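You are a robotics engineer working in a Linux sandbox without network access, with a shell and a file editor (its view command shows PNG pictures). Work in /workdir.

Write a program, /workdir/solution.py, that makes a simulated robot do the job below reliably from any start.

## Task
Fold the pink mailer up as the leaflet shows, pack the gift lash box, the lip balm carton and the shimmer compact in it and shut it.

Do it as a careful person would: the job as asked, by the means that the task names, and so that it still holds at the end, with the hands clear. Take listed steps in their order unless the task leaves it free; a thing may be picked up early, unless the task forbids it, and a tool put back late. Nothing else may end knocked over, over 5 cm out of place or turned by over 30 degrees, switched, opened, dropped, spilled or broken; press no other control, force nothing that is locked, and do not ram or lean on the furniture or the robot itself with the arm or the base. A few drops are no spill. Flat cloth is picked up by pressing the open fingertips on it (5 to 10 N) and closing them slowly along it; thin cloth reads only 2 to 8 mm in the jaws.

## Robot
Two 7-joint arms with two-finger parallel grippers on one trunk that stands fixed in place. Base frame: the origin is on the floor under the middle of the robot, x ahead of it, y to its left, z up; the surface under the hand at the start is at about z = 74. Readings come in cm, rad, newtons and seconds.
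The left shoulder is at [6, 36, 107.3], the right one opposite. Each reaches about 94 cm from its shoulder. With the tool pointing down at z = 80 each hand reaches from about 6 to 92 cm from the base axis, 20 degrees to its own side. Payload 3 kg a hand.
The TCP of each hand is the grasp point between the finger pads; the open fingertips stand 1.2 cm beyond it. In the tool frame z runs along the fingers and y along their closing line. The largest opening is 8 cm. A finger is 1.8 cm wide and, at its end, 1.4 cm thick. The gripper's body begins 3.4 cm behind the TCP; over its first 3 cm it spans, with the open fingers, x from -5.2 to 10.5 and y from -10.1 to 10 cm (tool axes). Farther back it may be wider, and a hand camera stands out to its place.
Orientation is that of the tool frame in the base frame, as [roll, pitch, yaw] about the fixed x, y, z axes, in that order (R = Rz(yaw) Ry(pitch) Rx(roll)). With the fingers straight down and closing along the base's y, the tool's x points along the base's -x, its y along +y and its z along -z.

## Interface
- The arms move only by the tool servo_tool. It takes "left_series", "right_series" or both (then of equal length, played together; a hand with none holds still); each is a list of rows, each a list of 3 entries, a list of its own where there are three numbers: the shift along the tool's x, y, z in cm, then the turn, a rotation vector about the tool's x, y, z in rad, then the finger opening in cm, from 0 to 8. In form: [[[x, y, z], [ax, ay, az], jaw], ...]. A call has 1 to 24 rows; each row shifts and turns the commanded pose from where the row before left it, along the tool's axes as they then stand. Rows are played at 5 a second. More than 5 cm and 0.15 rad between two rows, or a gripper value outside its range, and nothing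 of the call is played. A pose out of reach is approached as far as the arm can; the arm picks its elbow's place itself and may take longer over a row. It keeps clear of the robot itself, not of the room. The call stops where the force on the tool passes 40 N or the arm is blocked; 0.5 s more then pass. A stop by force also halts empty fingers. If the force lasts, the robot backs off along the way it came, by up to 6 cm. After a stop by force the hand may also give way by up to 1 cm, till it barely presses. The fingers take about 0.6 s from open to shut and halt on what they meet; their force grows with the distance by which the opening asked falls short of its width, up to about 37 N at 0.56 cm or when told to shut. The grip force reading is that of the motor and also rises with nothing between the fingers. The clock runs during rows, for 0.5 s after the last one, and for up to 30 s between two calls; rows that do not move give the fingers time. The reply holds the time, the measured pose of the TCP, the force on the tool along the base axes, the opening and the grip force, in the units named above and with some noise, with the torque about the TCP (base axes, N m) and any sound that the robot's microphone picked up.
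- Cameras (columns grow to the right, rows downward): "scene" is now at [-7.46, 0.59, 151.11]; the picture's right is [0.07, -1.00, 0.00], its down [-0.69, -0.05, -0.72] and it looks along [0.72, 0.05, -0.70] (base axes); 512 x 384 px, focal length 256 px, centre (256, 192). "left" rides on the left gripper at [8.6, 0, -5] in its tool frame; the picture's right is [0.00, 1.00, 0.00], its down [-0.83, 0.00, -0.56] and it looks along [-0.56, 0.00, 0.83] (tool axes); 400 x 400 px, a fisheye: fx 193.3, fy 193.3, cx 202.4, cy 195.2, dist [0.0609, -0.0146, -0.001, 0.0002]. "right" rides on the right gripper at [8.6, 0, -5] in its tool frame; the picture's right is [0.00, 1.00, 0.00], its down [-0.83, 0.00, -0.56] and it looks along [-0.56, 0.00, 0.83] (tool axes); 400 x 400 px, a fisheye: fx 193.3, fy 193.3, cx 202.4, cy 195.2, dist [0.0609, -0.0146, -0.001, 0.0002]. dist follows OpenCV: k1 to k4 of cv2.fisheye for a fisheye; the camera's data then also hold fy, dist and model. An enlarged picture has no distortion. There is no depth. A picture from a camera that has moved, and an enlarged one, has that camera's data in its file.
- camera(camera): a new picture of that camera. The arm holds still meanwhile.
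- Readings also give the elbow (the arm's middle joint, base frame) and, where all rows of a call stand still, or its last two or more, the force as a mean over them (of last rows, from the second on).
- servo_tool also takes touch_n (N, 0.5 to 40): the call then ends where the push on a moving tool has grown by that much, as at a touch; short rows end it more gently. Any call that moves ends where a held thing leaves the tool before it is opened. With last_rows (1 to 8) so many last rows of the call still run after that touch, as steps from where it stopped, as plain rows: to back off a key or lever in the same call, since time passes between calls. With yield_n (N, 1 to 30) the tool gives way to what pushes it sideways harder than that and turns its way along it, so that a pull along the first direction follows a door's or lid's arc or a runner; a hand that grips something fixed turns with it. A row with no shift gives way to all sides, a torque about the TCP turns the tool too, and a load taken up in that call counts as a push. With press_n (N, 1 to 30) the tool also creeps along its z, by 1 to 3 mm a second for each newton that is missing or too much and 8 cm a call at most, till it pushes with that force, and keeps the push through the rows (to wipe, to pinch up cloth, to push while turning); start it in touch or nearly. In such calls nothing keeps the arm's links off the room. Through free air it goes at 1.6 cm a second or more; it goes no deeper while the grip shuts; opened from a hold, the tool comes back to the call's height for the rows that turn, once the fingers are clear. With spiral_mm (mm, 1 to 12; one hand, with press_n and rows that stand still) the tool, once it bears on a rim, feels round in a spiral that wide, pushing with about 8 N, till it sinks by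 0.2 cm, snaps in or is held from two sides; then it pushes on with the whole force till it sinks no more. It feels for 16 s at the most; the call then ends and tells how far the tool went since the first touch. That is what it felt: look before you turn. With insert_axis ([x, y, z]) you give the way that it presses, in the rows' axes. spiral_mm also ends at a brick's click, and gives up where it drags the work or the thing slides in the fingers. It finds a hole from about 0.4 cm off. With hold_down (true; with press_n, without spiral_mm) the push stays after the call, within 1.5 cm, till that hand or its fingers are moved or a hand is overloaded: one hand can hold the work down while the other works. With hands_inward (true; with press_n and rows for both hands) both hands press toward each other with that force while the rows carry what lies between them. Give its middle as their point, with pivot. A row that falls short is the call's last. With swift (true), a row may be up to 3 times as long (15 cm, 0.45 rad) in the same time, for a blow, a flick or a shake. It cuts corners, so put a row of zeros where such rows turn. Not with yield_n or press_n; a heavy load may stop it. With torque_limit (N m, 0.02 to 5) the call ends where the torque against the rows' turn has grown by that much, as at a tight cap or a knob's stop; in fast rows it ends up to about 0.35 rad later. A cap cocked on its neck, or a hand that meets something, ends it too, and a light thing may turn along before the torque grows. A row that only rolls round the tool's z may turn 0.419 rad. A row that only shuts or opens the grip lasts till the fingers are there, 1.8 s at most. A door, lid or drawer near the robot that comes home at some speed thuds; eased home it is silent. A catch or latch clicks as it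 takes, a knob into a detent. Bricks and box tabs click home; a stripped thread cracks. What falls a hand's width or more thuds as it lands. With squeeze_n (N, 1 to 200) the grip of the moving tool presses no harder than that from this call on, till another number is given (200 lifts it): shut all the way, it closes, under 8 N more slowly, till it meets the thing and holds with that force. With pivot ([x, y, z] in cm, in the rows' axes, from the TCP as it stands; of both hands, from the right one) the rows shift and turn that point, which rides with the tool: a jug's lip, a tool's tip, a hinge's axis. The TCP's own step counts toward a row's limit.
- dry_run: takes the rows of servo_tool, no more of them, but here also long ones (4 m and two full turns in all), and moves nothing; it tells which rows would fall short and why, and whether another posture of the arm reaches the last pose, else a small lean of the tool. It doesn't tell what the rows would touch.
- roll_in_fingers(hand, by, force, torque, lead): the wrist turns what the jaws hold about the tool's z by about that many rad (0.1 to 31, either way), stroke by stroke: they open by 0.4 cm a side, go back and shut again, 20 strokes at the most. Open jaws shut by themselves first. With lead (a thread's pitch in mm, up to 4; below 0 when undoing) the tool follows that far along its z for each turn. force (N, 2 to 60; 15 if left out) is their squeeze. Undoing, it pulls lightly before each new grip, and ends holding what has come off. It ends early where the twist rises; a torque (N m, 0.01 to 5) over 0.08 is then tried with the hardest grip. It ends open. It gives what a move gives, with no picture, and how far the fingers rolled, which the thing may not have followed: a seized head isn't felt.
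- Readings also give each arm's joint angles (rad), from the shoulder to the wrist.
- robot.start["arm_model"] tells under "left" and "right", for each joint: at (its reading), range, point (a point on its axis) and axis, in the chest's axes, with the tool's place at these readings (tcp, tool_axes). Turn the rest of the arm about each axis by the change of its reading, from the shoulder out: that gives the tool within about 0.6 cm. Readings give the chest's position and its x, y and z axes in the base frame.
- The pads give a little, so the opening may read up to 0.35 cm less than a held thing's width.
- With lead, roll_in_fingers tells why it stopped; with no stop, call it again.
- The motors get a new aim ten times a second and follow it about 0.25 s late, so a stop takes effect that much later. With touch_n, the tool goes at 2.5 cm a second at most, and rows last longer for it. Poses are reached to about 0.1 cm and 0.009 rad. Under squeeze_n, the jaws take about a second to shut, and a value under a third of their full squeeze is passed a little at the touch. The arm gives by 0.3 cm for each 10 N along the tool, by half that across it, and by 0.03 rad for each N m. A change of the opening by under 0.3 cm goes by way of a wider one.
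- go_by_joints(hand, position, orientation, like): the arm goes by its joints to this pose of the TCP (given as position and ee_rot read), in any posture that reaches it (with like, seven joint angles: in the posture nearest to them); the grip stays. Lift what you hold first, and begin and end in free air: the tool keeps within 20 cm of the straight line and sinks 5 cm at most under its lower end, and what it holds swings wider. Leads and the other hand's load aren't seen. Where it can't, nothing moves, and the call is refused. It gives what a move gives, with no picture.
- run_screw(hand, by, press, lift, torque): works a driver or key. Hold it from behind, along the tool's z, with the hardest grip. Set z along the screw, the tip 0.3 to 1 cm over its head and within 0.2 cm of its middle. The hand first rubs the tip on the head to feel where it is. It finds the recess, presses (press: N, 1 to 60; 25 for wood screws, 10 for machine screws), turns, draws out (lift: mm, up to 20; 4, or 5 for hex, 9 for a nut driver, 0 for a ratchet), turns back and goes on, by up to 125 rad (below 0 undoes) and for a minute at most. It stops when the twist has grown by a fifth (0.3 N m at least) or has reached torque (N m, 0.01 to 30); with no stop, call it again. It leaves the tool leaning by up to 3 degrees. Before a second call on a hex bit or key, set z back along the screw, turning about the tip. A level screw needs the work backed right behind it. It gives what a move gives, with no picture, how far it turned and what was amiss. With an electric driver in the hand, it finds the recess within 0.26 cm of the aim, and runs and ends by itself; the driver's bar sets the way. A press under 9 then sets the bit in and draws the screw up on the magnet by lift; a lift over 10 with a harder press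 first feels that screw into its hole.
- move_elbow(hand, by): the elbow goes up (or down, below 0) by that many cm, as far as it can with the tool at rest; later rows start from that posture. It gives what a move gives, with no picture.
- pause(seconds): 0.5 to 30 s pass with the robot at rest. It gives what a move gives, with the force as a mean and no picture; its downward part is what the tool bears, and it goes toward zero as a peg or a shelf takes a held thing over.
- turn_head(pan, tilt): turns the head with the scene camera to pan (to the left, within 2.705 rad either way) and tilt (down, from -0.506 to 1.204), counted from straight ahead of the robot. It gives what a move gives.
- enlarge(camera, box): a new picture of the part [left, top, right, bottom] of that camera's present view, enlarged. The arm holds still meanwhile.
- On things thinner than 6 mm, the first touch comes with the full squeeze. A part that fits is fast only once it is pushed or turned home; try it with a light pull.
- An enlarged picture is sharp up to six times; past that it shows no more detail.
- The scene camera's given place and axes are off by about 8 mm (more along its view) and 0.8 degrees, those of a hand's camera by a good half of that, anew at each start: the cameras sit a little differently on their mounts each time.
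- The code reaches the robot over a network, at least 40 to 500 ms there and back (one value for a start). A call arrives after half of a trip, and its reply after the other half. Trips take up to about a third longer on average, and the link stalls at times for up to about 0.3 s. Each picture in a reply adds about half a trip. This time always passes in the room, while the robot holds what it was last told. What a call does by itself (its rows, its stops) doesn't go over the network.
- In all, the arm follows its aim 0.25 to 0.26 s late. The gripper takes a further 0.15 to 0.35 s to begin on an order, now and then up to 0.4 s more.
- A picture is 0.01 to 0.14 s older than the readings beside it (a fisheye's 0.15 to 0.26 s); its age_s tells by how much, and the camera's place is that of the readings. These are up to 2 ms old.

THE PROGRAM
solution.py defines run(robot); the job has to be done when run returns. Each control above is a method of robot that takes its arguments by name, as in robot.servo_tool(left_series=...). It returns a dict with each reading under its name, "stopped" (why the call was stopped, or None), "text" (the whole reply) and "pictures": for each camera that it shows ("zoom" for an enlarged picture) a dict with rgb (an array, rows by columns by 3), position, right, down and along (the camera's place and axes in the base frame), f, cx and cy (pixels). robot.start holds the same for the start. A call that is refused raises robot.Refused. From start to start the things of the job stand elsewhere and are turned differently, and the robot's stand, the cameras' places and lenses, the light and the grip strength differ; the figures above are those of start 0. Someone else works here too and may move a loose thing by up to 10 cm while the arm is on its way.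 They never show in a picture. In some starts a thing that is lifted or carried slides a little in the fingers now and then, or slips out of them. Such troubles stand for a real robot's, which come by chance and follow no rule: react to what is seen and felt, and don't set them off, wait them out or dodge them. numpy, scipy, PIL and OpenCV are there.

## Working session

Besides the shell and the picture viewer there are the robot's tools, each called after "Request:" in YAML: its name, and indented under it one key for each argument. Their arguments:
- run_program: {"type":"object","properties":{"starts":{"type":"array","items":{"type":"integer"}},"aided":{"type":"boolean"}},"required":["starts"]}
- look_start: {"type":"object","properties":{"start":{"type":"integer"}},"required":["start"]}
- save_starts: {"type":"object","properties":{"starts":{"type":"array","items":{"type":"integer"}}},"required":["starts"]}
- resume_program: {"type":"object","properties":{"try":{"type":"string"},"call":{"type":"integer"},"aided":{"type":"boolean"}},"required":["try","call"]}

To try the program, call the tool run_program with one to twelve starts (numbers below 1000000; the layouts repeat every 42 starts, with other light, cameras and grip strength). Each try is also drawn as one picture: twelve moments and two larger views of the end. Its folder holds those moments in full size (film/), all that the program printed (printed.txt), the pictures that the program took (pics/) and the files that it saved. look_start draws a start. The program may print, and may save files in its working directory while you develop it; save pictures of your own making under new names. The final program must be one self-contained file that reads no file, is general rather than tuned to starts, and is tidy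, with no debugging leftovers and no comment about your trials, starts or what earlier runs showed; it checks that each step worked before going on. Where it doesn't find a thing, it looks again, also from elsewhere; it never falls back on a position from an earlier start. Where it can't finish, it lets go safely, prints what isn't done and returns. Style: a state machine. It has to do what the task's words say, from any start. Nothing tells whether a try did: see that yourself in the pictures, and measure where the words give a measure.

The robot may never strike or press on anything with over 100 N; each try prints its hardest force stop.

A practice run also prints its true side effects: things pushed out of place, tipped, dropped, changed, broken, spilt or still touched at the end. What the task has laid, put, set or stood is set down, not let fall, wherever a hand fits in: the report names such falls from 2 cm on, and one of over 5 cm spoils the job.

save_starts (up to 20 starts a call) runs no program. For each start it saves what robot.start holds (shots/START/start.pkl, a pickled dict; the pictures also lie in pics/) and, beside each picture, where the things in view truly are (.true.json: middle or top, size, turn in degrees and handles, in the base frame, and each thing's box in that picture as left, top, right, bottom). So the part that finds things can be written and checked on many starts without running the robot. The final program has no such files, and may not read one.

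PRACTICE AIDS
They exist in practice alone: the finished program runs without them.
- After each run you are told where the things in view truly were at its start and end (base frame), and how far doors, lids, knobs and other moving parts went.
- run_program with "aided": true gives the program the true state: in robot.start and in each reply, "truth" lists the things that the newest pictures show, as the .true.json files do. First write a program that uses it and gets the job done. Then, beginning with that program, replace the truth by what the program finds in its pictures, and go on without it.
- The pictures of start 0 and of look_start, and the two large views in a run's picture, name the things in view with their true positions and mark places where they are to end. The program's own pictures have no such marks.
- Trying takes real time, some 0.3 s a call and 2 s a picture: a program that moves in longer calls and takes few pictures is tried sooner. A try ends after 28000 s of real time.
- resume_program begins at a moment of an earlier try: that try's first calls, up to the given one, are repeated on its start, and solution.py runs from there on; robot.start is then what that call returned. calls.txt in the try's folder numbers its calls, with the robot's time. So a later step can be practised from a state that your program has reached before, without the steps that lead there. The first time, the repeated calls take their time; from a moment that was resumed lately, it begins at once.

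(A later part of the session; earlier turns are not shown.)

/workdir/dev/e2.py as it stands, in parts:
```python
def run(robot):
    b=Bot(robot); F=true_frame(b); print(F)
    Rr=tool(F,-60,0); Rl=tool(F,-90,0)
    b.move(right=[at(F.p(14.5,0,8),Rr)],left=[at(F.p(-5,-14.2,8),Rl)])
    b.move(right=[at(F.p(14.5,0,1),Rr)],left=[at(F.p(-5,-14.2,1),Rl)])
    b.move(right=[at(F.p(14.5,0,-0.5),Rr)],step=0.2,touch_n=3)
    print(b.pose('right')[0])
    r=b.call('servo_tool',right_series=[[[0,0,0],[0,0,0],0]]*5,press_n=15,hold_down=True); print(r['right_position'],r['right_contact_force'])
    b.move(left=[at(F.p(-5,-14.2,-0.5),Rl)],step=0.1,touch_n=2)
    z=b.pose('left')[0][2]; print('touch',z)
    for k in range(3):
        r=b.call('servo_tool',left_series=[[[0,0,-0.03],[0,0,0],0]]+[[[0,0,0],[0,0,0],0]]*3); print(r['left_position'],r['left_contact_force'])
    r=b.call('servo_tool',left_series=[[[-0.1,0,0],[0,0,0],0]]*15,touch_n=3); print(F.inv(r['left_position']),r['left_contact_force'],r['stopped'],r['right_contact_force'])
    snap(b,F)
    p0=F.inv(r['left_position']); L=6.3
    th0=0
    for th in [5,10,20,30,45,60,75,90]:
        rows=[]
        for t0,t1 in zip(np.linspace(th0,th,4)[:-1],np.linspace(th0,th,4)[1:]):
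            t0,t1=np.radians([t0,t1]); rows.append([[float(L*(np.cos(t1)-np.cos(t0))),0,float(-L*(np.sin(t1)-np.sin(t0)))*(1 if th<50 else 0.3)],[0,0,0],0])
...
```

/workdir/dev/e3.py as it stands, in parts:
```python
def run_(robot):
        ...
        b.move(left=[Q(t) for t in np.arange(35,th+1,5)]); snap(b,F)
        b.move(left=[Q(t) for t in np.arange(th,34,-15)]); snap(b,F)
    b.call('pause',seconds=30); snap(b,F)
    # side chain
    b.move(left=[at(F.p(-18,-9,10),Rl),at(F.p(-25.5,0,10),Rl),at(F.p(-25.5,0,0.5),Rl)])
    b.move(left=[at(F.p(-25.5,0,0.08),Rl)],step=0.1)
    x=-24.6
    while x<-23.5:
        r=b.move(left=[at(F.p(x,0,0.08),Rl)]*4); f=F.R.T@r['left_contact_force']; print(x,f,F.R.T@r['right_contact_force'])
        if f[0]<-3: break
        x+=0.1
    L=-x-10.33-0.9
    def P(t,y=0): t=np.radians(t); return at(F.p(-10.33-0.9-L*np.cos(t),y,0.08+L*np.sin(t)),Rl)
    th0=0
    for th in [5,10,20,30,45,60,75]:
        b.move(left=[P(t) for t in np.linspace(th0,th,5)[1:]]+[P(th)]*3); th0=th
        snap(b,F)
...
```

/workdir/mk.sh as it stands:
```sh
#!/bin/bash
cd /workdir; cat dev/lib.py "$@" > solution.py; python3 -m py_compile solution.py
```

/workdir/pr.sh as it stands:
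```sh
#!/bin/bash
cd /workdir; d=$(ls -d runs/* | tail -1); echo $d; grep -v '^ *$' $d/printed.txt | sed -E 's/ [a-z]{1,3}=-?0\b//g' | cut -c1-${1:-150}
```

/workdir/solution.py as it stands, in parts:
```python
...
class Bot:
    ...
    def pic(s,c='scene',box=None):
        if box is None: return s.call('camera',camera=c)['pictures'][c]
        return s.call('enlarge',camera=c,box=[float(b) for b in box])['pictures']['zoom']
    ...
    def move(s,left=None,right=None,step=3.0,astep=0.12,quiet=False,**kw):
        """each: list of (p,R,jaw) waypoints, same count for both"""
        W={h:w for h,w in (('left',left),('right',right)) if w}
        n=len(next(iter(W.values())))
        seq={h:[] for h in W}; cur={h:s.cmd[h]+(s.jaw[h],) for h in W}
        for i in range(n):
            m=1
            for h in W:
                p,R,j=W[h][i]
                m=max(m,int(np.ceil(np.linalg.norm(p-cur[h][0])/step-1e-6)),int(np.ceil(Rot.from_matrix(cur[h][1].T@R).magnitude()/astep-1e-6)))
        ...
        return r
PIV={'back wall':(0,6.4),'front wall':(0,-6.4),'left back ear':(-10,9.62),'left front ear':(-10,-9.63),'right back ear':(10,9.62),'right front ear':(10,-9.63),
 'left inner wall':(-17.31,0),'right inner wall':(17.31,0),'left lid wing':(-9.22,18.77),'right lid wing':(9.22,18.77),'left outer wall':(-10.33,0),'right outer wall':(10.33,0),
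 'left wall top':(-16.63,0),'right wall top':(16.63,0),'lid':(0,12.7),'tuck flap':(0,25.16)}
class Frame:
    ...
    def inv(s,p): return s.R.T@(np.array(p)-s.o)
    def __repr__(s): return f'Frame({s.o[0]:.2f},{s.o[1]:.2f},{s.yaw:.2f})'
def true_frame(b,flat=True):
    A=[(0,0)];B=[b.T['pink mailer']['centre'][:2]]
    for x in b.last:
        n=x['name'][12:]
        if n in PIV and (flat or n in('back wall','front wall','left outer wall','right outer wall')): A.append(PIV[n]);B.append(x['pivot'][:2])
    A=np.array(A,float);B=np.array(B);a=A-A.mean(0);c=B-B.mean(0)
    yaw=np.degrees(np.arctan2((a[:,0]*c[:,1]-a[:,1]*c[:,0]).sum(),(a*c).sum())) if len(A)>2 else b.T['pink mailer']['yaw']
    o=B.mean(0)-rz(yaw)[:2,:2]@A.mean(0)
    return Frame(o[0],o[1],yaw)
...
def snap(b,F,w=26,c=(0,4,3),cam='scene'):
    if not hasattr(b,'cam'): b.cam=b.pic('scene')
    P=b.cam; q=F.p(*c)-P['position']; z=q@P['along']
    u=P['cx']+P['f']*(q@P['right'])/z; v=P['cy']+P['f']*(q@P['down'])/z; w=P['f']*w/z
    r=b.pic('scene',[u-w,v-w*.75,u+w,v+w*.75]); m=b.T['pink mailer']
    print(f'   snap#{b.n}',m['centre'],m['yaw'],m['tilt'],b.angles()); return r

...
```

View /tmp/m.png

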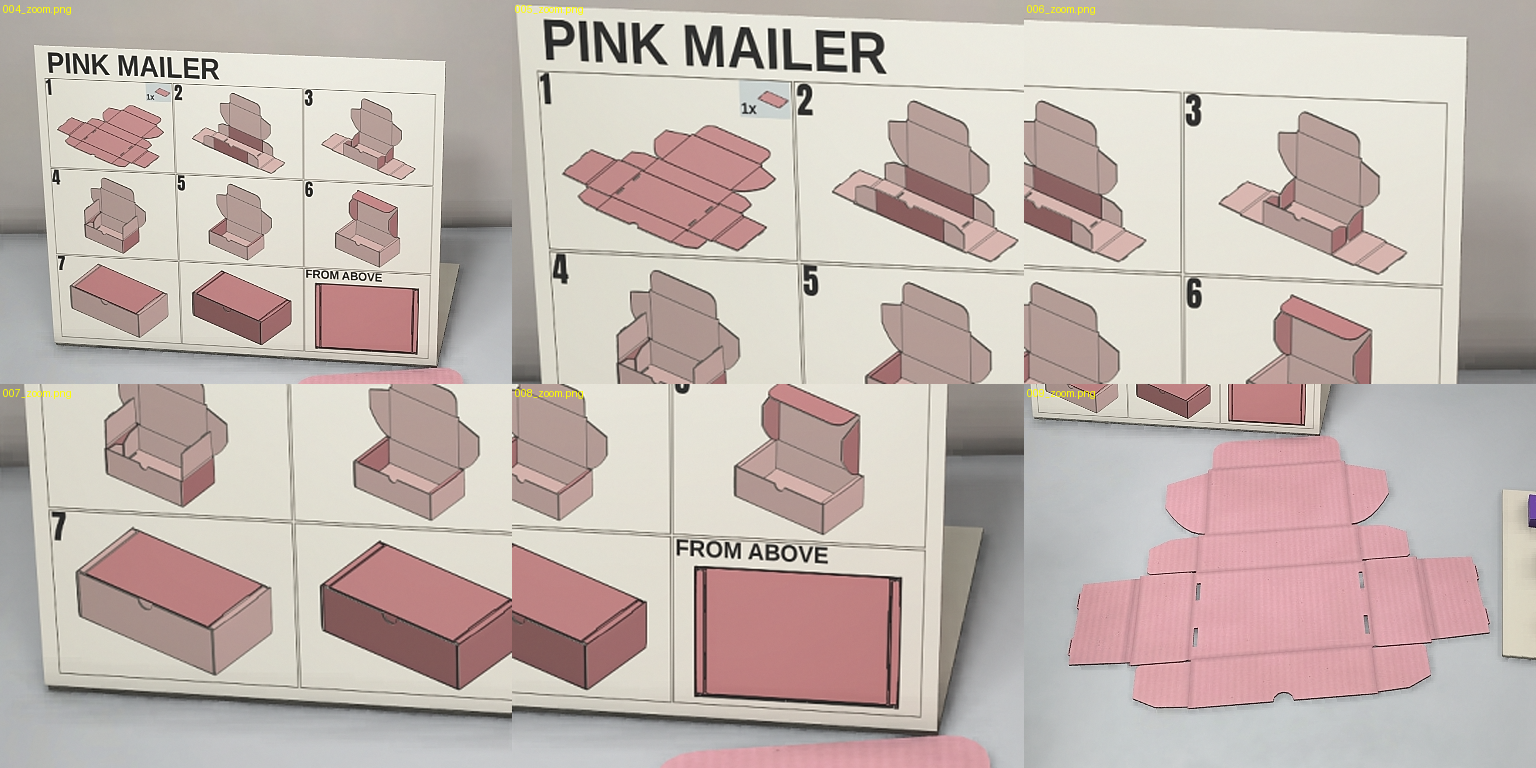

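View /workdir/runs/011_start1/film.png

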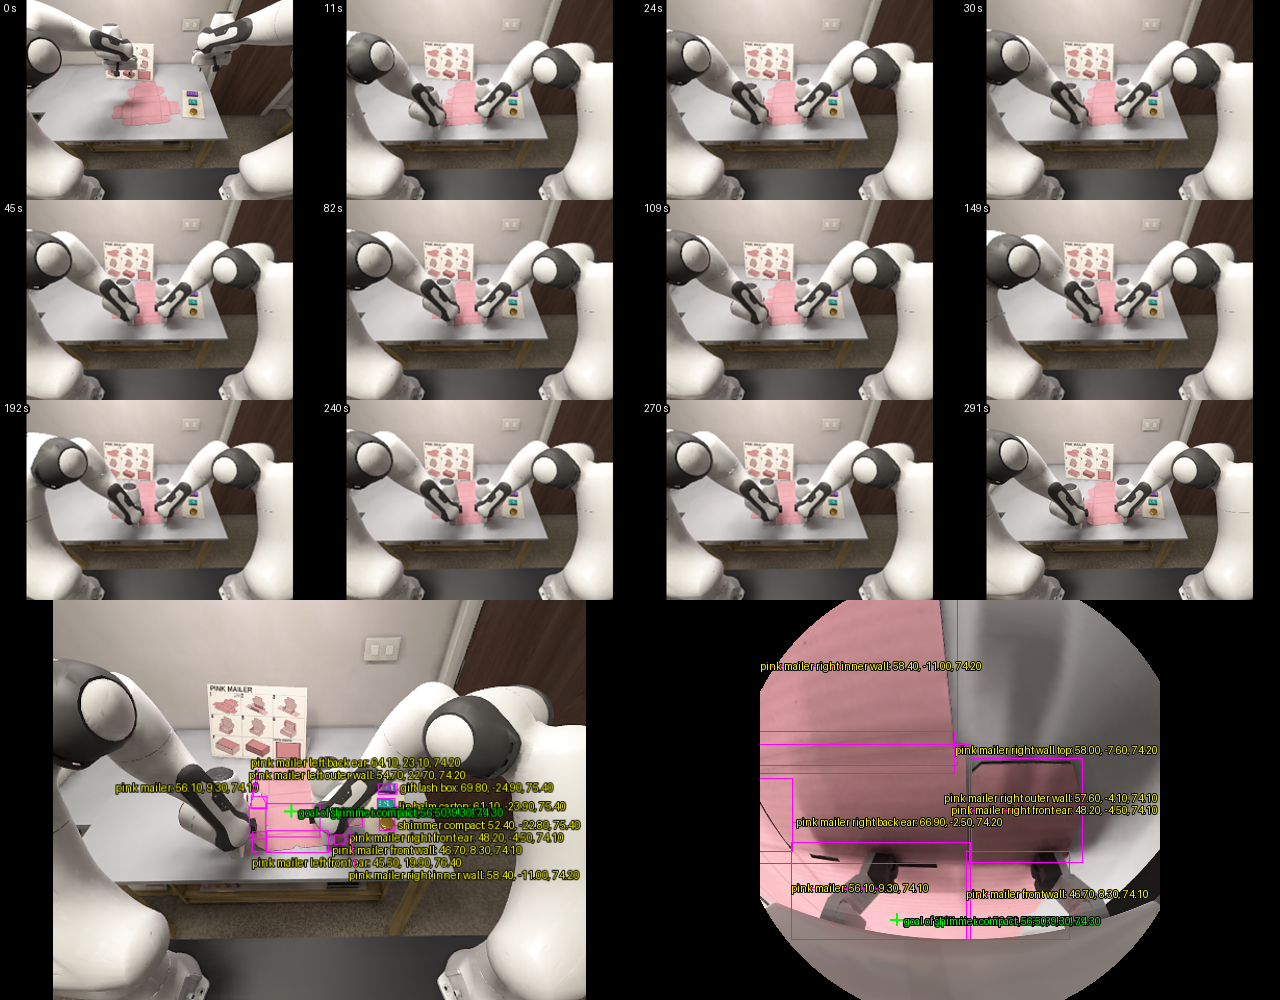

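```bash
cd /workdir
cat > dev/lib.py <<'E'
import numpy as np
from scipy.spatial.transform import Rotation as Rot
np.set_printoptions(precision=2,suppress=True,linewidth=200)
def rz(a): return Rot.from_euler('z',a,degrees=True).as_matrix()
def ry(a): return Rot.from_euler('y',a,degrees=True).as_matrix()
def rx(a): return Rot.from_euler('x',a,degrees=True).as_matrix()
DOWN=np.diag([-1.,1,-1])
def V(*a): return np.array(a,float)
def cos(a): return np.cos(np.radians(a))
def sin(a): return np.sin(np.radians(a))
HAND={1:'right',-1:'left'}
class Bot:
    def __init__(s,robot):
        s.robot=robot; s.r=robot.start; s.T={}; s.n=0; s.last=[]
        s.upd(s.r)
        if 'left_position' not in s.r: s.call('pause',seconds=0.5)
        s.cmd={h:s.pose(h) for h in ('left','right')}
        s.jaw={h:(8 if s.r[h+'_width']>7.8 else 0 if s.r[h+'_width']<1.2 else s.r[h+'_width']) for h in ('left','right')}
    def upd(s,r):
        if 'left_position' in r: s.r=r
        t=r.get('truth')
        if t:
            if isinstance(t,dict): t=t.get('things',[])
            for x in t: s.T[x['name']]=x
            s.last=t
        return r
    def call(s,name,**k):
        s.n+=1
        return s.upd(getattr(s.robot,name)(**k))
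    def pose(s,h): return np.array(s.r[h+'_position']), Rot.from_euler('xyz',s.r[h+'_ee_rot']).as_matrix()
    def force(s,h): return np.array(s.r[h+'_contact_force'])
    def tip(s,h): p,R=s.pose(h); return p+1.2*R[:,2]
    def pic(s,c='scene',box=None):
        if box is None: return s.call('camera',camera=c)['pictures'][c]
        return s.call('enlarge',camera=c,box=[float(b) for b in box])['pictures']['zoom']
    def wait(s,t): return s.call('pause',seconds=t)
    def move(s,left=None,right=None,step=3.0,astep=0.12,quiet=False,**kw):
        """each: list of (p,R,jaw) waypoints, same count for both"""
        W={h:w for h,w in (('left',left),('right',right)) if w}
        n=len(next(iter(W.values())))
        seq={h:[] for h in W}; cur={h:s.cmd[h]+(s.jaw[h],) for h in W}
        for i in range(n):
            m=1
            for h in W:
                p,R,j=W[h][i]
                m=max(m,int(np.ceil(np.linalg.norm(p-cur[h][0])/step-1e-6)),int(np.ceil(Rot.from_matrix(cur[h][1].T@R).magnitude()/astep-1e-6)))
            for h in W:
                p,R,j=W[h][i]; p0,R0,j0=cur[h]
                if j is None: j=j0
                rv=Rot.from_matrix(R0.T@R).as_rotvec()
                for k in range(1,m+1): seq[h].append((p0+(p-p0)*k/m,R0@Rot.from_rotvec(rv*k/m).as_matrix(),j))
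                cur[h]=(p,R,j)
        N=len(next(iter(seq.values())))
        for a in range(0,N,24):
            args={}
            for h in W:
                p0,R0=s.cmd[h] if a==0 else seq[h][a-1][:2]; rows=[]
                for p,R,j in seq[h][a:a+24]:
                    rows.append([[float(x) for x in R0.T@(p-p0)],[float(x) for x in Rot.from_matrix(R0.T@R).as_rotvec()],float(j)]); p0,R0=p,R
                    s.jaw[h]=j
                args[h+'_series']=rows
            r=s.call('servo_tool',**args,**kw)
            if r['stopped']: break
        bad=False
        for h in W:
            p,R=s.pose(h); far=np.linalg.norm(p-cur[h][0])>0.9 or Rot.from_matrix(R.T@cur[h][1]).magnitude()>0.06
            bad=bad or ((far or r['stopped']) and 'touch_n' not in kw)
            if r['stopped'] or 'press_n' in kw or 'yield_n' in kw or far: s.cmd[h]=(p,R)
            else: s.cmd[h]=cur[h][:2]
        if not quiet or bad:
            for h in W:
                p,R=s.pose(h)
                print(f"#{s.n} t={r['time_s']} {h[0]} e",p-cur[h][0],f"{np.degrees(Rot.from_matrix(R.T@cur[h][1]).magnitude()):.1f}d F",r[h+'_contact_force'],'w',r[h+'_width'],(r['stopped'] or '')[:70])
        extra=[l for l in r['text'].split('\n') if not l.startswith(('left','right','time','chest','head','truth','stopped'))]
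        if extra and (bad or any(w in r['text'] for w in('click','thud','heard','sound'))): print('   TEXT',' | '.join(extra)[:400])
        return r
    def go(s,h,*w,**k): return s.move(**{h:list(w)},**k)
    def shift(s,h,d,jaw=None,**k): p,R=s.cmd[h]; return s.go(h,(p+d,R,jaw),**k)
    def grip(s,h,jaw,**k): p,R=s.cmd[h]; return s.go(h,(p,R,jaw),**k)
PIV={'back wall':(0,6.4),'front wall':(0,-6.4),'left outer wall':(-10.33,0),'right outer wall':(10.33,0)}
class Frame:
    def __init__(s,x,y,yaw,z=74): s.o=V(x,y,z); s.yaw=yaw; s.R=rz(yaw)
    def p(s,*a): return s.o+s.R@V(*a).ravel()
    def d(s,*a): return s.R@V(*a).ravel()
    def inv(s,p): return s.R.T@(np.array(p)-s.o)
    def sub(s,x,y,yaw): o=s.p(x,y,0); return Frame(o[0],o[1],s.yaw+yaw,o[2])
    def tool(s,cam,pitch=0,roll=0):
        """cam: direction of tool +x; pitch>0 raises the camera side (hand leans away from the camera side)"""
        return s.R@rz(cam+180)@DOWN@ry(pitch)@rx(roll)
    def __repr__(s): return f'Frame({s.o[0]:.2f},{s.o[1]:.2f},{s.yaw:.2f})'
def true_frame(b):
    m=b.T['pink mailer']; yaw=m['yaw']
    A=[(0,0)];B=[m['centre'][:2]]
    for x in b.last:
        n=x['name'][12:]
        if n in PIV: A.append(PIV[n]);B.append(x['pivot'][:2])
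    A=np.array(A,float);B=np.array(B);a=A-A.mean(0);c=B-B.mean(0)
    if len(A)>2:
        y=np.degrees(np.arctan2((a[:,0]*c[:,1]-a[:,1]*c[:,0]).sum(),(a*c).sum())); yaw=yaw+np.clip((y-yaw+180)%360-180,-.5,.5)
    o=B.mean(0)-rz(yaw)[:2,:2]@A.mean(0)
    return Frame(o[0],o[1],yaw)
def at(p,R,jaw=0,off=(0,0,1.2)): return (p-R@V(*off),R,jaw)
def snap(b,F,w=26,c=(0,4,3),more=()):
    if not hasattr(b,'cam'): b.cam=b.pic('scene')
    P=b.cam; A={}
    for cc,ww in [(c,w)]+list(more):
        q=F.p(*cc)-P['position']; z=q@P['along']
        u=P['cx']+P['f']*(q@P['right'])/z; v=P['cy']+P['f']*(q@P['down'])/z; ww=P['f']*ww/z
        r=b.pic('scene',[max(0,u-ww),max(0,v-ww*.75),min(512,u+ww),min(384,v+ww*.75)])
        for x in b.last:
            if 'now' in x: A[''.join(w[0] for w in x['name'].split()[2:])]=x['now']
    m=b.T['pink mailer']
    print(f'   snap#{b.n}',m['centre'],m['yaw'],'tilt',m['tilt'],' '.join(f'{k}={v:.0f}' for k,v in A.items())); return r
def touch(b,h,d,dist,n=3,step=0.06):
    r=b.shift(h,d*dist,step=step,touch_n=n)
    return r['stopped']
def hold(b,h,F,xy,R,n=22,z=0.28,up=8):
    low=max(0,abs(R[2,0]))*0.87
    b.go(h,at(F.p(*xy,up),R,8),at(F.p(*xy,z+low+0.5),R,8),quiet=True)
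    b.go(h,at(F.p(*xy,z+low-n*0.036),R,8),step=0.2)
def lift(b,h,H,v,L,R,pre=0.2,upto=80,up=8):
    """friction lift of a flat flap of length L about the hinge at H's origin"""
    b.go(h,at(H.p(L+1.5,v,up),R),at(H.p(L+1.5,v,1.5),R),quiet=True)
    b.go(h,at(H.p(L+1.5,v,0.4),R),step=0.6,quiet=True)
    b.go(h,at(H.p(L+1.5,v,0.08),R),step=0.1)
    touch(b,h,H.d(-1,0,0),1.3,4)
    t=H.inv(b.tip(h)); print('   edge at',t-V(.87,0,0),'for',L)
    u0=t[0]-0.87-L
    path=[at(H.p(u0+0.87+(L-pre)*cos(a),v,0.08+(L-pre)*sin(a)),R) for a in np.linspace(0,upto,17)]
    b.go(h,*path[:7]); b.go(h,*path[7:])
def push_pose(H,v,a,r,R,jaw=0):
    """front bottom corner of the finger on the flap's outer face"""
    return at(H.p(0.87+r*cos(a)+0.14*sin(a),v,0.14+r*sin(a)-0.14*cos(a)),R,jaw)
def tail():
    for i in range(40): print(' '*100)
def run(robot):
    try: run_(robot)
    finally: tail()
E
cat > dev/e5.py <<'E'
def run_(robot):
    b=Bot(robot); F=true_frame(b); print(F)
    hold(b,'right',F,(12.5,0),F.tool(0,-30))
    H=F.sub(0,-6.4,-90); R=F.tool(-90); v=-6
    lift(b,'left',H,v,6.3,R)
    snap(b,F)
    b.go('left',*[push_pose(H,v,a,4.8,R) for a in np.linspace(88,152,9)]); b.wait(5); snap(b,F)
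    b.go('left',*[push_pose(H,v,a,4.8,R) for a in np.linspace(152,90,7)],at(H.p(3,v,5),R),at(H.p(3,v,10),R))
    b.shift('right',V(0,0,10)); snap(b,F); F=true_frame(b); print(F)
    b.shift('right',V(0,-15,10))
    R=F.tool(180)
    b.go('left',at(F.p(-4,-6.4,10),R,4),at(F.p(-4,-6.4,3.5),R,4)); r=b.grip('left',0); print(r['text'])
    G=Frame(46,15,-90)
    b.go('left',at(G.p(-4,-6.4,3.5),G.tool(180),0),step=1,astep=0.04); b.grip('left',3); b.shift('left',V(0,0,10)); b.shift('left',V(0,20,5))
    snap(b,G,36); print(true_frame(b))
E
./mk.sh dev/e5.py
```

```text
(no output)
```

Request:
run_program:
  starts: [1]
  aided: true

```text
start 1: the program ran to its end; ended at 54 s after 24 calls; force stops 0; side effects: none; picture: runs/012_start1/film.png
truly, at the start (base frame, cm): pink mailer middle [55.9, 10.0, 74.1], turned -86.0 degrees; gift lash box middle [69.8, -24.9, 75.4], turned -7.0 degrees; pink mailer inside top [56.3, 10.0, 74.3], turned -86.0 degrees; lip balm carton middle [61.1, -23.9, 75.4], turned -7.0 degrees; shimmer compact middle [52.4, -22.8, 75.4], turned -97.0 degrees; pink mailer left back ear middle [64.3, 23.5, 74.1], turned to 0.0 degrees (shut 90.0, open 0.0); pink mailer left lid wing middle [74.1, 23.0, 74.1], turned to 0.0 degrees (shut 90.0, open 0.0); pink mailer left outer wall middle [54.9, 23.4, 74.1], turned to 0.0 degrees (shut 90.0, open 0.0); pink mailer left wall top middle [54.6, 26.9, 74.1], turned to 0.0 degrees (shut 90.0, open 0.0); pink mailer left inner wall middle [54.4, 30.3, 74.1], turned to 0.0 degrees (shut 90.0, open 0.0); pink mailer back wall middle [65.5, 10.7, 74.1], turned to -0.0 degrees (shut 90.0, open 0.0); pink mailer lid middle [74.8, 11.5, 74.1], turned to 0.0 degrees (shut 90.0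, open 0.0); gift board middle [61.1, -23.9, 74.3], turned -97.0 degrees; pink mailer left front ear middle [45.6, 22.1, 74.1], turned to -0.0 degrees (shut 90.0, open 0.0); pink mailer tuck flap middle [83.8, 12.2, 74.1], turned to -0.0 degrees (shut 90.0, open 0.0); pink mailer front wall middle [46.5, 9.2, 74.1], turned to 0.0 degrees (shut 90.0, open 0.0)
truly, at the end (base frame, cm): pink mailer middle [56.4, 10.0, 74.2], turned -87.0 degrees; gift lash box middle [69.8, -24.9, 75.4], turned -7.0 degrees; pink mailer inside top [56.8, 10.0, 74.3], turned -87.0 degrees; lip balm carton middle [61.1, -23.9, 75.4], turned -7.0 degrees; shimmer compact middle [52.4, -22.8, 75.4], turned -97.0 degrees; gift board middle [61.1, -23.9, 74.3], turned -97.0 degrees; pink mailer right inner wall middle [57.6, -10.4, 74.2], turned to -0.0 degrees (shut 90.0, open 0.0); pink mailer right wall top middle [57.4, -7.0, 74.2], turned to 0.3 degrees (shut 90.0, open 0.0); pink mailer right outer wall middle [57.2, -3.5, 74.1], turned to -0.0 degrees (shut 90.0, open 0.0); pink mailer left inner wall middle [55.2, 30.4, 74.1], turned to 0.0 degrees (shut 90.0, open 0.0); pink mailer left front ear middle [46.2, 22.3, 74.2], turned to 0.0 degrees (shut 90.0, open 0.0); pink mailer right front ear middle [47.7, -3.4, 74.2], turned to 0.0 degrees (shut 90.0, open 0.0); pink mailer left wall top middle [55.4, 26.9, 74.1], turned to -0.0 degrees (shut 90.0, open 0.0); pink mailer right back ear middle [66.6, -2.3, 74.2], turned to 0.1 degrees (shut 90.0, open 0.0); pink mailer left outer wall middle [55.6, 23.5, 74.1], turned to 0.0 degrees (shut 90.0, open 0.0); pink mailer right lid wing middle [76.1, -0.4, 74.2], turned to 0.1 degrees (shut 90.0, open 0.0)
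truly, parts that move: pink mailer left back ear turns from 90 (shut) to 0 (open) degrees: 0 at the start, 0 to 0 on the way, 0 at the end; pink mailer left lid wing turns from 90 (shut) to 0 (open) degrees: 0 at the start, 0 to 0 on the way, 0 at the end; pink mailer left outer wall turns from 90 (shut) to 0 (open) degrees: 0 at the start, 0 to 0 on the way, 0 at the end; pink mailer left wall top turns from 90 (shut) to 0 (open) degrees: 0 at the start, 0 to 0 on the way, -0 at the end; pink mailer left inner wall turns from 90 (shut) to 0 (open) degrees: 0 at the start, 0 to 0 on the way, 0 at the end; pink mailer back wall turns from 90 (shut) to 0 (open) degrees: -0 at the start, -0 to -0 on the way, -0 at the end; pink mailer lid turns from 90 (shut) to 0 (open) degrees: 0 at the start, 0 to 0 on the way, 0 at the end; pink mailer left front ear turns from 90 (shut) to 0 (open) degrees: -0 at the start, -0 to -0 on the way, 0 at the end
```

```bash
cd /workdir && ./pr.sh 200
```

```text
runs/012_start1
Frame(55.93,10.00,-85.50)
#2 t=6.5 r e [-0.02 -0.01  0.81] 0.2d F [-5.6, -2.2, 18.6] w 8.01 
#5 t=12.7 l e [ 0.02 -0.05  0.01] 0.3d F [-0.2, -0.8, 0.4] w 0.0 
#6 t=17.5 l e [-0.33 -0.02  0.06] 0.3d F [0.6, -0.2, 0.3] w 0.0 stopped in row 20 (left hand): the force on the tool changed by as muc
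   edge at [ 5.96 -6.01  0.14] for 6.3
#7 t=19.8 l e [-0.02 -0.05 -0.04] 0.3d F [0.0, -0.7, 0.3] w 0.0 
#8 t=22.6 l e [-0.07 -0.08 -0.02] 0.2d F [-0.4, -0.1, -0.1] w 0.0 
   snap#10 [56.4, 10.0, 74.1] -87.0 tilt 0 fw=1
#11 t=26.1 l e [ 0.   -0.05 -0.07] 0.2d F [0.6, 0.1, 0.4] w 0.0 
   snap#13 [56.4, 10.0, 74.1] -87.0 tilt 0 fw=1
#14 t=35.4 l e [-0.05 -0.1  -0.09] 0.3d F [-0.6, -0.3, 0.7] w 0.0 
#15 t=37.0 r e [ 0.03 -0.21  0.88] 0.3d F [0.1, 0.0, -0.9] w 8.01 
   snap#16 [56.4, 10.0, 74.2] -87.0 tilt 0 fw=1
Frame(56.40,10.00,-86.60)
#17 t=39.6 r e [ 0.1   0.14 -0.21] 0.2d F [0.1, 0.1, -0.5] w 8.01 
#18 t=43.8 l e [-0.01 -0.04 -0.09] 0.5d F [0.5, -0.2, 1.0] w 3.98 
#19 t=45.2 l e [-0.02 -0.04 -0.08] 0.5d F [0.9, -0.1, 0.2] w 0.0 
time_s: 45.2
left_position: [49.75, 13.57, 78.62]
left_ee_rot: [3.136, 0.006, 1.634]
left_contact_force: [0.9, -0.1, 0.2]
left_mean force: [0.08, 0.01, -0.09]
left_ft_torque: [0.01, 0.0, -0.01]
left_width: 0.0
left_finger_force: 34.5
left_joint angles: [0.145, 0.429, 0.276, 2.396, -0.342, 0.339, -0.789]
left_elbow: [25.49, 30.92, 132.5]
right_position: [57.11, -18.11, 95.62]
right_ee_rot: [-3.142, 0.524, -1.497]
right_contact_force: [0.0, 0.7, -0.6]
right_mean force: [-0.17, -0.08, 0.07]
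right_ft_torque: [-0.03, 0.01, 0.05]
right_width: 8.01
right_finger_force: 0.1
right_joint angles: [-0.365, 0.155, 0.599, 2.267, 0.641, 0.77, -1.894]
right_elbow: [18.55, -35.66, 137.82]
left joints allow a turn about the tool's z of: [3.316, -3.84]
chest position: [-0.0, 0.01, 107.31]
chest axes: [[1.0, 0.0, 0.0], [0.0, 1.0, 0.0], [0.0, 0.0, 1.0]]
head pan, tilt: [-0.014, 0.831]
#20 t=48.4 l e [ 0.   -0.01  0.02] 0.2d F [-0.4, -0.2, -0.9] w 0.0 
#21 t=49.8 l e [ 0.01 -0.02  0.02] 0.2d F [0.2, 0.5, 0.1] w 2.99 
#22 t=51.4 l e [-0.09  0.11 -0.03] 0.3d F [0.8, 0.0, 0.5] w 2.99 
#23 t=53.6 l e [-0.02  0.05 -0.02] 0.4d F [0.4, -0.9, -0.4] w 2.99 
   snap#24 [56.4, 10.0, 74.2] -87.0 tilt 0
Frame(56.40,10.00,-86.67)
```

```bash
cd /workdir && cat > dev/e6.py <<'E'
def run_(robot):
    b=Bot(robot); F=true_frame(b); print(F)
    hold(b,'right',F,(12.5,0),F.tool(0,-30)); snap(b,F); F=true_frame(b); print(F)
    H=F.sub(0,-6.4,-90); R=F.tool(-90); v=-6; h='left'; L=6.3
    b.go(h,at(H.p(L+1.5,v,8),R),at(H.p(L+1.5,v,0.5),R),step=2)
    r=b.shift(h,V(0,0,-0.9),step=0.05,touch_n=3); print(r['stopped'],H.inv(b.tip(h))); b.wait(1); print(H.inv(b.tip(h)),b.r[h+'_mean force'])
    b.shift(h,V(0,0,0.08)); print(H.inv(b.tip(h)),b.r[h+'_contact_force'])
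    for i in range(14):
        p,R=b.cmd[h]; p=p+H.d(-.1,0,0); b.go(h,(p,R,0),(p,R,0),(p,R,0),quiet=True)
        print(H.inv(p+1.2*R[:,2]),H.inv(b.tip(h)),H.R.T@b.r[h+'_mean force'],H.R.T@b.r['right_mean force'] if 'right_mean force' in b.r else '')
        if np.linalg.norm(b.force(h))>14: break
    snap(b,F); print(true_frame(b)); b.pic('left')
E
./mk.sh dev/e6.py
```

```text
(no output)
```

Request:
run_program:
  starts: [1]
  aided: true

```text
start 1: the program ran to its end; ended at 39 s after 24 calls; force stops 0; side effects: pr box front is still touched; pr box right side is still touched; picture: runs/013_start1/film.png
truly, at the start (base frame, cm): pink mailer middle [55.9, 10.0, 74.1], turned -86.0 degrees; gift lash box middle [69.8, -24.9, 75.4], turned -7.0 degrees; pink mailer inside top [56.3, 10.0, 74.3], turned -86.0 degrees; lip balm carton middle [61.1, -23.9, 75.4], turned -7.0 degrees; shimmer compact middle [52.4, -22.8, 75.4], turned -97.0 degrees; pink mailer left back ear middle [64.3, 23.5, 74.1], turned to 0.0 degrees (shut 90.0, open 0.0); pink mailer left lid wing middle [74.1, 23.0, 74.1], turned to 0.0 degrees (shut 90.0, open 0.0); pink mailer left outer wall middle [54.9, 23.4, 74.1], turned to 0.0 degrees (shut 90.0, open 0.0); pink mailer left wall top middle [54.6, 26.9, 74.1], turned to 0.0 degrees (shut 90.0, open 0.0); pink mailer left inner wall middle [54.4, 30.3, 74.1], turned to 0.0 degrees (shut 90.0, open 0.0); pink mailer back wall middle [65.5, 10.7, 74.1], turned to -0.0 degrees (shut 90.0, open 0.0); pink mailer lid middle [74.8, 11.5, 74.1], turned to 0.0 degrees (shut 90.0, open 0.0); gift board middle [61.1, -23.9, 74.3], turned -97.0 degrees; pink mailer left front ear middle [45.6, 22.1, 74.1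], turned to -0.0 degrees (shut 90.0, open 0.0); pink mailer tuck flap middle [83.8, 12.2, 74.1], turned to -0.0 degrees (shut 90.0, open 0.0); pink mailer front wall middle [46.5, 9.2, 74.1], turned to 0.0 degrees (shut 90.0, open 0.0)
truly, at the end (base frame, cm): pink mailer middle [56.6, 10.0, 74.2], turned -87.0 degrees; gift lash box middle [69.8, -24.9, 75.4], turned -7.0 degrees; pink mailer inside top [57.0, 10.0, 74.3], turned -87.0 degrees; lip balm carton middle [61.1, -23.9, 75.4], turned -7.0 degrees; shimmer compact middle [52.4, -22.8, 75.4], turned -97.0 degrees; pink mailer right outer wall middle [57.3, -3.5, 74.2], turned to -0.0 degrees (shut 90.0, open 0.0); pink mailer right wall top middle [57.5, -6.9, 74.2], turned to 0.3 degrees (shut 90.0, open 0.0); pink mailer front wall middle [47.1, 9.5, 74.2], turned to 0.6 degrees (shut 90.0, open 0.0); pink mailer right inner wall middle [57.6, -10.4, 74.2], turned to -0.0 degrees (shut 90.0, open 0.0); pink mailer left front ear middle [46.5, 22.4, 74.2], turned to 0.0 degrees (shut 90.0, open 0.0); pink mailer right front ear middle [47.8, -3.3, 74.2], turned to 0.0 degrees (shut 90.0, open 0.0); pink mailer right back ear middle [66.7, -2.3, 74.2], turned to 0.1 degrees (shut 90.0, open 0.0); pink mailer left outer wall middle [55.9, 23.5, 74.2], turned to 0.0 degrees (shut 90.0, open 0.0); pink mailer back wall middle [66.1, 10.5, 74.1], turned to 0.0 degrees (shut 90.0, open 0.0); pink mailer left wall top middle [55.7, 27.0, 74.2], turned to -0.0 degrees (shut 90.0, open 0.0); pink mailer right lid wing middle [76.2, -0.5, 74.2], turned to 0.0 degrees (shut 90.0, open 0.0)
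truly, parts that move: pink mailer left back ear turns from 90 (shut) to 0 (open) degrees: 0 at the start, 0 to 0 on the way, 0 at the end; pink mailer left lid wing turns from 90 (shut) to 0 (open) degrees: 0 at the start, 0 to 0 on the way, 0 at the end; pink mailer left outer wall turns from 90 (shut) to 0 (open) degrees: 0 at the start, 0 to 0 on the way, 0 at the end; pink mailer left wall top turns from 90 (shut) to 0 (open) degrees: 0 at the start, 0 to 0 on the way, -0 at the end; pink mailer left inner wall turns from 90 (shut) to 0 (open) degrees: 0 at the start, 0 to 0 on the way, 0 at the end; pink mailer back wall turns from 90 (shut) to 0 (open) degrees: -0 at the start, -0 to -0 on the way, 0 at the end; pink mailer lid turns from 90 (shut) to 0 (open) degrees: 0 at the start, 0 to 0 on the way, 0 at the end; pink mailer left front ear turns from 90 (shut) to 0 (open) degrees: -0 at the start, -0 to -0 on the way, 0 at the end
```

```bash
cd /workdir && ./pr.sh 200
```

```text
runs/013_start1
Frame(55.93,10.00,-85.50)
#2 t=6.5 r e [-0.02 -0.01  0.81] 0.2d F [-5.6, -2.2, 18.6] w 8.01 
   snap#4 [56.0, 10.0, 74.1] -86.0 tilt 0
Frame(56.00,10.00,-85.55)
#5 t=12.1 l e [-0.03 -0.07  0.11] 0.2d F [-0.1, 0.2, 0.6] w 0.0 
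#6 t=15.3 l e [-0.05 -0.05  0.47] 0.2d F [0.5, 0.4, -0.1] w 0.0 stopped in row 12 (left hand): the force on the tool changed by as muc
stopped in row 12 (left hand): the force on the tool changed by as much as was asked; the commanded pose now lies on the row's line, as far along as the tool got [ 7.85 -5.96  0.07]
[ 7.84 -5.96  0.06] [-0.06, 0.22, 0.52]
#8 t=18.2 l e [ 0.01  0.   -0.09] 0.0d F [-0.4, 0.8, 0.3] w 0.0 
[ 7.84 -5.96  0.06] [-0.4, 0.8, 0.3]
[ 7.75 -5.96  0.15] [ 7.74 -5.96  0.13] [0.28 0.06 0.14] [-0.13  0.49  1.29]
[ 7.65 -5.96  0.15] [ 7.61 -6.    0.15] [-0.02 -0.02 -0.08] [-0.04  0.59  0.97]
[ 7.55 -5.96  0.15] [ 7.5  -6.    0.03] [-0.21 -0.03  0.3 ] [0.39 0.4  1.26]
[ 7.45 -5.96  0.15] [ 7.5  -6.    0.04] [ 0.06  0.21 -0.34] [0.05 0.26 1.3 ]
[ 7.35 -5.96  0.15] [ 7.4  -5.97  0.06] [-0.15  0.16 -0.09] [-0.2   0.38  1.22]
[ 7.25 -5.96  0.15] [ 7.3  -5.95  0.02] [ 0.18 -0.19 -0.02] [ 0.24 -0.1   1.16]
[ 7.15 -5.96  0.15] [ 7.17 -5.97  0.08] [ 0.21 -0.02 -0.48] [-0.35  0.23  1.09]
[ 7.05 -5.96  0.15] [ 7.06 -5.95  0.12] [ 0.5  -0.07 -0.47] [-0.18  0.07  1.64]
[ 6.95 -5.96  0.15] [ 6.98 -6.04  0.1 ] [ 0.37 -0.35 -0.11] [-0.3  -0.29  1.41]
[ 6.85 -5.96  0.15] [ 6.87 -5.91  0.1 ] [ 1.27 -0.57  0.21] [-0.23  0.28  0.95]
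[ 6.75 -5.96  0.15] [ 6.77 -5.94  0.07] [ 0.5  -0.93  0.13] [-0.7   0.47  1.52]
[ 6.65 -5.96  0.15] [ 6.65 -6.05  0.11] [ 0.43 -0.28  0.01] [-0.44  0.1   1.19]
[ 6.55 -5.96  0.15] [ 6.53 -5.98  0.16] [ 1.37 -1.17 -0.62] [-0.4   0.11  1.28]
[ 6.45 -5.96  0.15] [ 6.46 -5.98  0.17] [ 1.32 -0.87 -0.31] [-0.27  0.25  1.01]
   snap#23 [56.6, 10.0, 74.2] -87.0 tilt 0 fw=1
Frame(56.58,10.02,-86.92)
```

```bash
cd /workdir && cat > dev/e6.py <<'E'
def run_(robot):
    b=Bot(robot); F=true_frame(b); print(F)
    def hf(s): print('   holder',s,b.force('right'),F.inv(b.tip('right')))
    Rr=F.tool(0,-30)
    hold(b,'right',F,(12.5,0),Rr); hf('after hold')
    H=F.sub(0,-6.4,-90); R=F.tool(-90); v=-6; h='left'; L=6.3
    b.go(h,at(H.p(L+1.5,v,8),R),at(H.p(L+1.5,v,0.5),R),step=2); hf('after move')
    r=b.shift(h,V(0,0,-0.9),step=0.05,touch_n=3); hf('after touch')
    b.shift(h,V(0,0,0.5)); hf('after up')
    b.shift('right',V(0,0,0.5))
    p,R_=b.cmd['right']
    r=b.go('right',*[(p,R_,8)]*12,press_n=22,hold_down=True,insert_axis=[float(x) for x in R_.T@V(0,0,-1)]); hf('hold_down'); print(r['text'][-300:])
    b.shift(h,V(0,0,0.2)); hf('after move')
    r=b.shift(h,V(0,0,-1.2),step=0.05,touch_n=3); hf('after touch')
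    b.go(h,at(H.p(L+1.5,v,0.08),R),step=0.1); hf('after move')
    for i in range(14):
        p,R=b.cmd[h]; p=p+H.d(-.1,0,0); b.go(h,(p,R,0),(p,R,0),(p,R,0),quiet=True)
        print(H.inv(p+1.2*R[:,2]),H.inv(b.tip(h)),H.R.T@b.r[h+'_mean force'],H.R.T@b.r['right_mean force'] if 'right_mean force' in b.r else '')
        if np.linalg.norm(b.force(h))>14: break
    snap(b,F); print(true_frame(b))
E
./mk.sh dev/e6.py
```

```text
(no output)
```

Request:
run_program:
  starts: [1]
  aided: true

```text
start 1: the program ran to its end; ended at 47 s after 26 calls; force stops 0; side effects: pr box front is still touched; pr box right side is still touched; picture: runs/014_start1/film.png
truly, at the start (base frame, cm): pink mailer middle [55.9, 10.0, 74.1], turned -86.0 degrees; gift lash box middle [69.8, -24.9, 75.4], turned -7.0 degrees; pink mailer inside top [56.3, 10.0, 74.3], turned -86.0 degrees; lip balm carton middle [61.1, -23.9, 75.4], turned -7.0 degrees; shimmer compact middle [52.4, -22.8, 75.4], turned -97.0 degrees; pink mailer left back ear middle [64.3, 23.5, 74.1], turned to 0.0 degrees (shut 90.0, open 0.0); pink mailer left lid wing middle [74.1, 23.0, 74.1], turned to 0.0 degrees (shut 90.0, open 0.0); pink mailer left outer wall middle [54.9, 23.4, 74.1], turned to 0.0 degrees (shut 90.0, open 0.0); pink mailer left wall top middle [54.6, 26.9, 74.1], turned to 0.0 degrees (shut 90.0, open 0.0); pink mailer left inner wall middle [54.4, 30.3, 74.1], turned to 0.0 degrees (shut 90.0, open 0.0); pink mailer back wall middle [65.5, 10.7, 74.1], turned to -0.0 degrees (shut 90.0, open 0.0); pink mailer lid middle [74.8, 11.5, 74.1], turned to 0.0 degrees (shut 90.0, open 0.0); gift board middle [61.1, -23.9, 74.3], turned -97.0 degrees;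 pink mailer left front ear middle [45.6, 22.1, 74.1], turned to -0.0 degrees (shut 90.0, open 0.0); pink mailer tuck flap middle [83.8, 12.2, 74.1], turned to -0.0 degrees (shut 90.0, open 0.0); pink mailer front wall middle [46.5, 9.2, 74.1], turned to 0.0 degrees (shut 90.0, open 0.0)
truly, at the end (base frame, cm): pink mailer middle [56.4, 10.0, 74.1], turned -86.0 degrees; gift lash box middle [69.8, -24.9, 75.4], turned -7.0 degrees; pink mailer inside top [56.8, 10.0, 74.3], turned -86.0 degrees; lip balm carton middle [61.1, -23.9, 75.4], turned -7.0 degrees; shimmer compact middle [52.4, -22.8, 75.4], turned -97.0 degrees; pink mailer right outer wall middle [57.3, -3.5, 74.1], turned to -0.0 degrees (shut 90.0, open 0.0); pink mailer right wall top middle [57.5, -6.9, 74.1], turned to 0.4 degrees (shut 90.0, open 0.0); pink mailer front wall middle [46.9, 9.4, 74.2], turned to 0.0 degrees (shut 90.0, open 0.0); pink mailer right inner wall middle [57.7, -10.4, 74.2], turned to -0.0 degrees (shut 90.0, open 0.0); pink mailer left front ear middle [46.2, 22.3, 74.2], turned to 0.0 degrees (shut 90.0, open 0.0); pink mailer right back ear middle [66.6, -2.2, 74.2], turned to 0.0 degrees (shut 90.0, open 0.0); pink mailer right front ear middle [47.8, -3.4, 74.2], turned to 0.0 degrees (shut 90.0, open 0.0); pink mailer left outer wall middle [55.6, 23.5, 74.2], turned to 0.0 degrees (shut 90.0, open 0.0); pink mailer back wall middle [66.0, 10.6, 74.2], turned to 0.0 degrees (shut 90.0, open 0.0); pink mailer left wall top middle [55.4, 27.0, 74.2], turned to -0.0 degrees (shut 90.0, open 0.0); pink mailer right lid wing middle [76.2, -0.3, 74.2], turned to 0.0 degrees (shut 90.0, open 0.0)
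truly, parts that move: pink mailer left back ear turns from 90 (shut) to 0 (open) degrees: 0 at the start, 0 to 0 on the way, -0 at the end; pink mailer left lid wing turns from 90 (shut) to 0 (open) degrees: 0 at the start, 0 to 0 on the way, 0 at the end; pink mailer left outer wall turns from 90 (shut) to 0 (open) degrees: 0 at the start, 0 to 0 on the way, 0 at the end; pink mailer left wall top turns from 90 (shut) to 0 (open) degrees: 0 at the start, 0 to 0 on the way, -0 at the end; pink mailer left inner wall turns from 90 (shut) to 0 (open) degrees: 0 at the start, 0 to 0 on the way, 0 at the end; pink mailer back wall turns from 90 (shut) to 0 (open) degrees: -0 at the start, -0 to -0 on the way, 0 at the end; pink mailer lid turns from 90 (shut) to 0 (open) degrees: 0 at the start, 0 to 0 on the way, -0 at the end; pink mailer left front ear turns from 90 (shut) to 0 (open) degrees: -0 at the start, -0 to -0 on the way, 0 at the end
```

```bash
cd /workdir && ./pr.sh 130
```

```text
runs/014_start1
Frame(55.93,10.00,-85.50)
#2 t=6.5 r e [-0.01 -0.02  0.81] 0.1d F [-5.5, -1.6, 18.9] w 8.01 
   holder after hold [-5.5 -1.6 18.9] [12.52 -0.01  0.73]
#3 t=11.1 l e [-0.05 -0.01  0.12] 0.3d F [-0.7, -0.4, 0.0] w 0.01 
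   holder after move [-5.9 -1.8 18.7] [12.51  0.    0.73]
#4 t=14.6 l e [-0.04 -0.05  0.47] 0.2d F [0.3, -0.5, 1.1] w 0.01 stopped in row 14 (left hand): the force on the tool changed by a
   holder after touch [-0.8 -2.2  2. ] [12.53  0.    0.77]
#5 t=15.7 l e [ 0.04 -0.01 -0.08] 0.1d F [0.1, 0.7, 0.8] w 0.01 
   holder after up [ 1.7 -0.4  1.6] [12.52  0.    0.77]
#6 t=16.6 r e [0.1  0.05 0.84] 0.1d F [0.1, -0.1, 0.7] w 8.01 
#7 t=19.9 r e [0.11 0.09 0.3 ] 0.0d F [-5.3, -1.5, 21.2] w 8.01 
   holder hold_down [-5.3 -1.5 21.2] [12.42  0.12  0.72]
int angles: [0.0, 0.78, 0.538, 2.047, 0.524, 0.264, -1.777]
right_elbow: [33.3, -31.8, 124.75]
right joints allow a turn about the tool's z of: [4.189, -2.967]
chest position: [-0.05, 0.01, 107.31]
chest axes: [[1.0, 0.0, 0.0005], [0.0, 1.0, 0.0], [-0.0005, 0.0, 1.0]]
head pan, tilt: [-0.014, 0.831]
#8 t=20.9 l e [ 0.02  0.   -0.04] 0.1d F [-0.4, -0.1, -0.2] w 0.01 
   holder after move [-3.8 -0.9 22.6] [12.42  0.12  0.72]
#9 t=24.8 l e [-0.04 -0.01  0.44] 0.0d F [0.6, 0.1, 0.4] w 0.01 stopped in row 16 (left hand): the force on the tool changed by as
   holder after touch [-4.7 -1.8 21.7] [12.42  0.12  0.72]
#10 t=26.0 l e [ 0.02 -0.04 -0.02] 0.2d F [-0.5, 0.4, 0.0] w 0.01 
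   holder after move [-3.9 -1.1 21.3] [12.42  0.12  0.72]
[ 7.7  -6.    0.08] [ 7.74 -5.95  0.07] [0.23 0.07 0.26] [ 3.7   1.22 21.43]
[ 7.6  -6.    0.08] [ 7.64 -5.99  0.11] [ 0.2   0.09 -0.57] [ 3.95  1.23 21.24]
[ 7.5  -6.    0.08] [ 7.55 -5.98  0.12] [ 0.06 -0.35 -0.29] [ 3.94  1.3  21.33]
[ 7.4  -6.    0.08] [ 7.39 -5.98  0.06] [-0.12  0.33  0.15] [ 4.19  1.24 21.12]
[ 7.3  -6.    0.08] [ 7.32 -6.08  0.07] [ 0.09 -0.14  0.03] [ 3.78  0.74 21.3 ]
[ 7.2  -6.    0.08] [ 7.15 -6.05  0.07] [-0.14 -0.18 -0.14] [ 3.79  1.03 21.5 ]
[ 7.1  -6.    0.08] [ 7.07 -6.02  0.09] [-0.15  0.12  0.05] [ 3.62  1.27 21.74]
[ 7.   -6.    0.08] [ 7.04 -6.01  0.1 ] [ 2.32  0.1  -0.2 ] [ 3.55  0.98 21.08]
[ 6.9  -6.    0.08] [ 6.97 -6.06  0.12] [ 3.19 -0.72 -0.03] [ 3.06  0.82 20.88]
[ 6.8  -6.    0.08] [ 6.86 -6.03  0.09] [3.59 0.07 0.12] [ 2.64  0.36 21.4 ]
[ 6.7  -6.    0.08] [ 6.81 -6.05  0.04] [ 4.2  -1.49  1.19] [ 1.89  0.59 20.86]
[ 6.6  -6.    0.08] [ 6.76 -6.07  0.04] [ 5.94 -2.12  0.96] [ 1.84  0.33 20.91]
[ 6.5  -6.    0.08] [ 6.69 -6.06  0.02] [ 6.36 -1.3   1.37] [ 2.1   0.48 21.22]
[ 6.4  -6.    0.08] [ 6.57 -6.1   0.02] [ 8.   -1.78  1.96] [ 1.9   0.64 22.81]
   snap#26 [56.4, 10.0, 74.1] -86.0 tilt 0
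Frame(56.42,10.00,-86.40)
```

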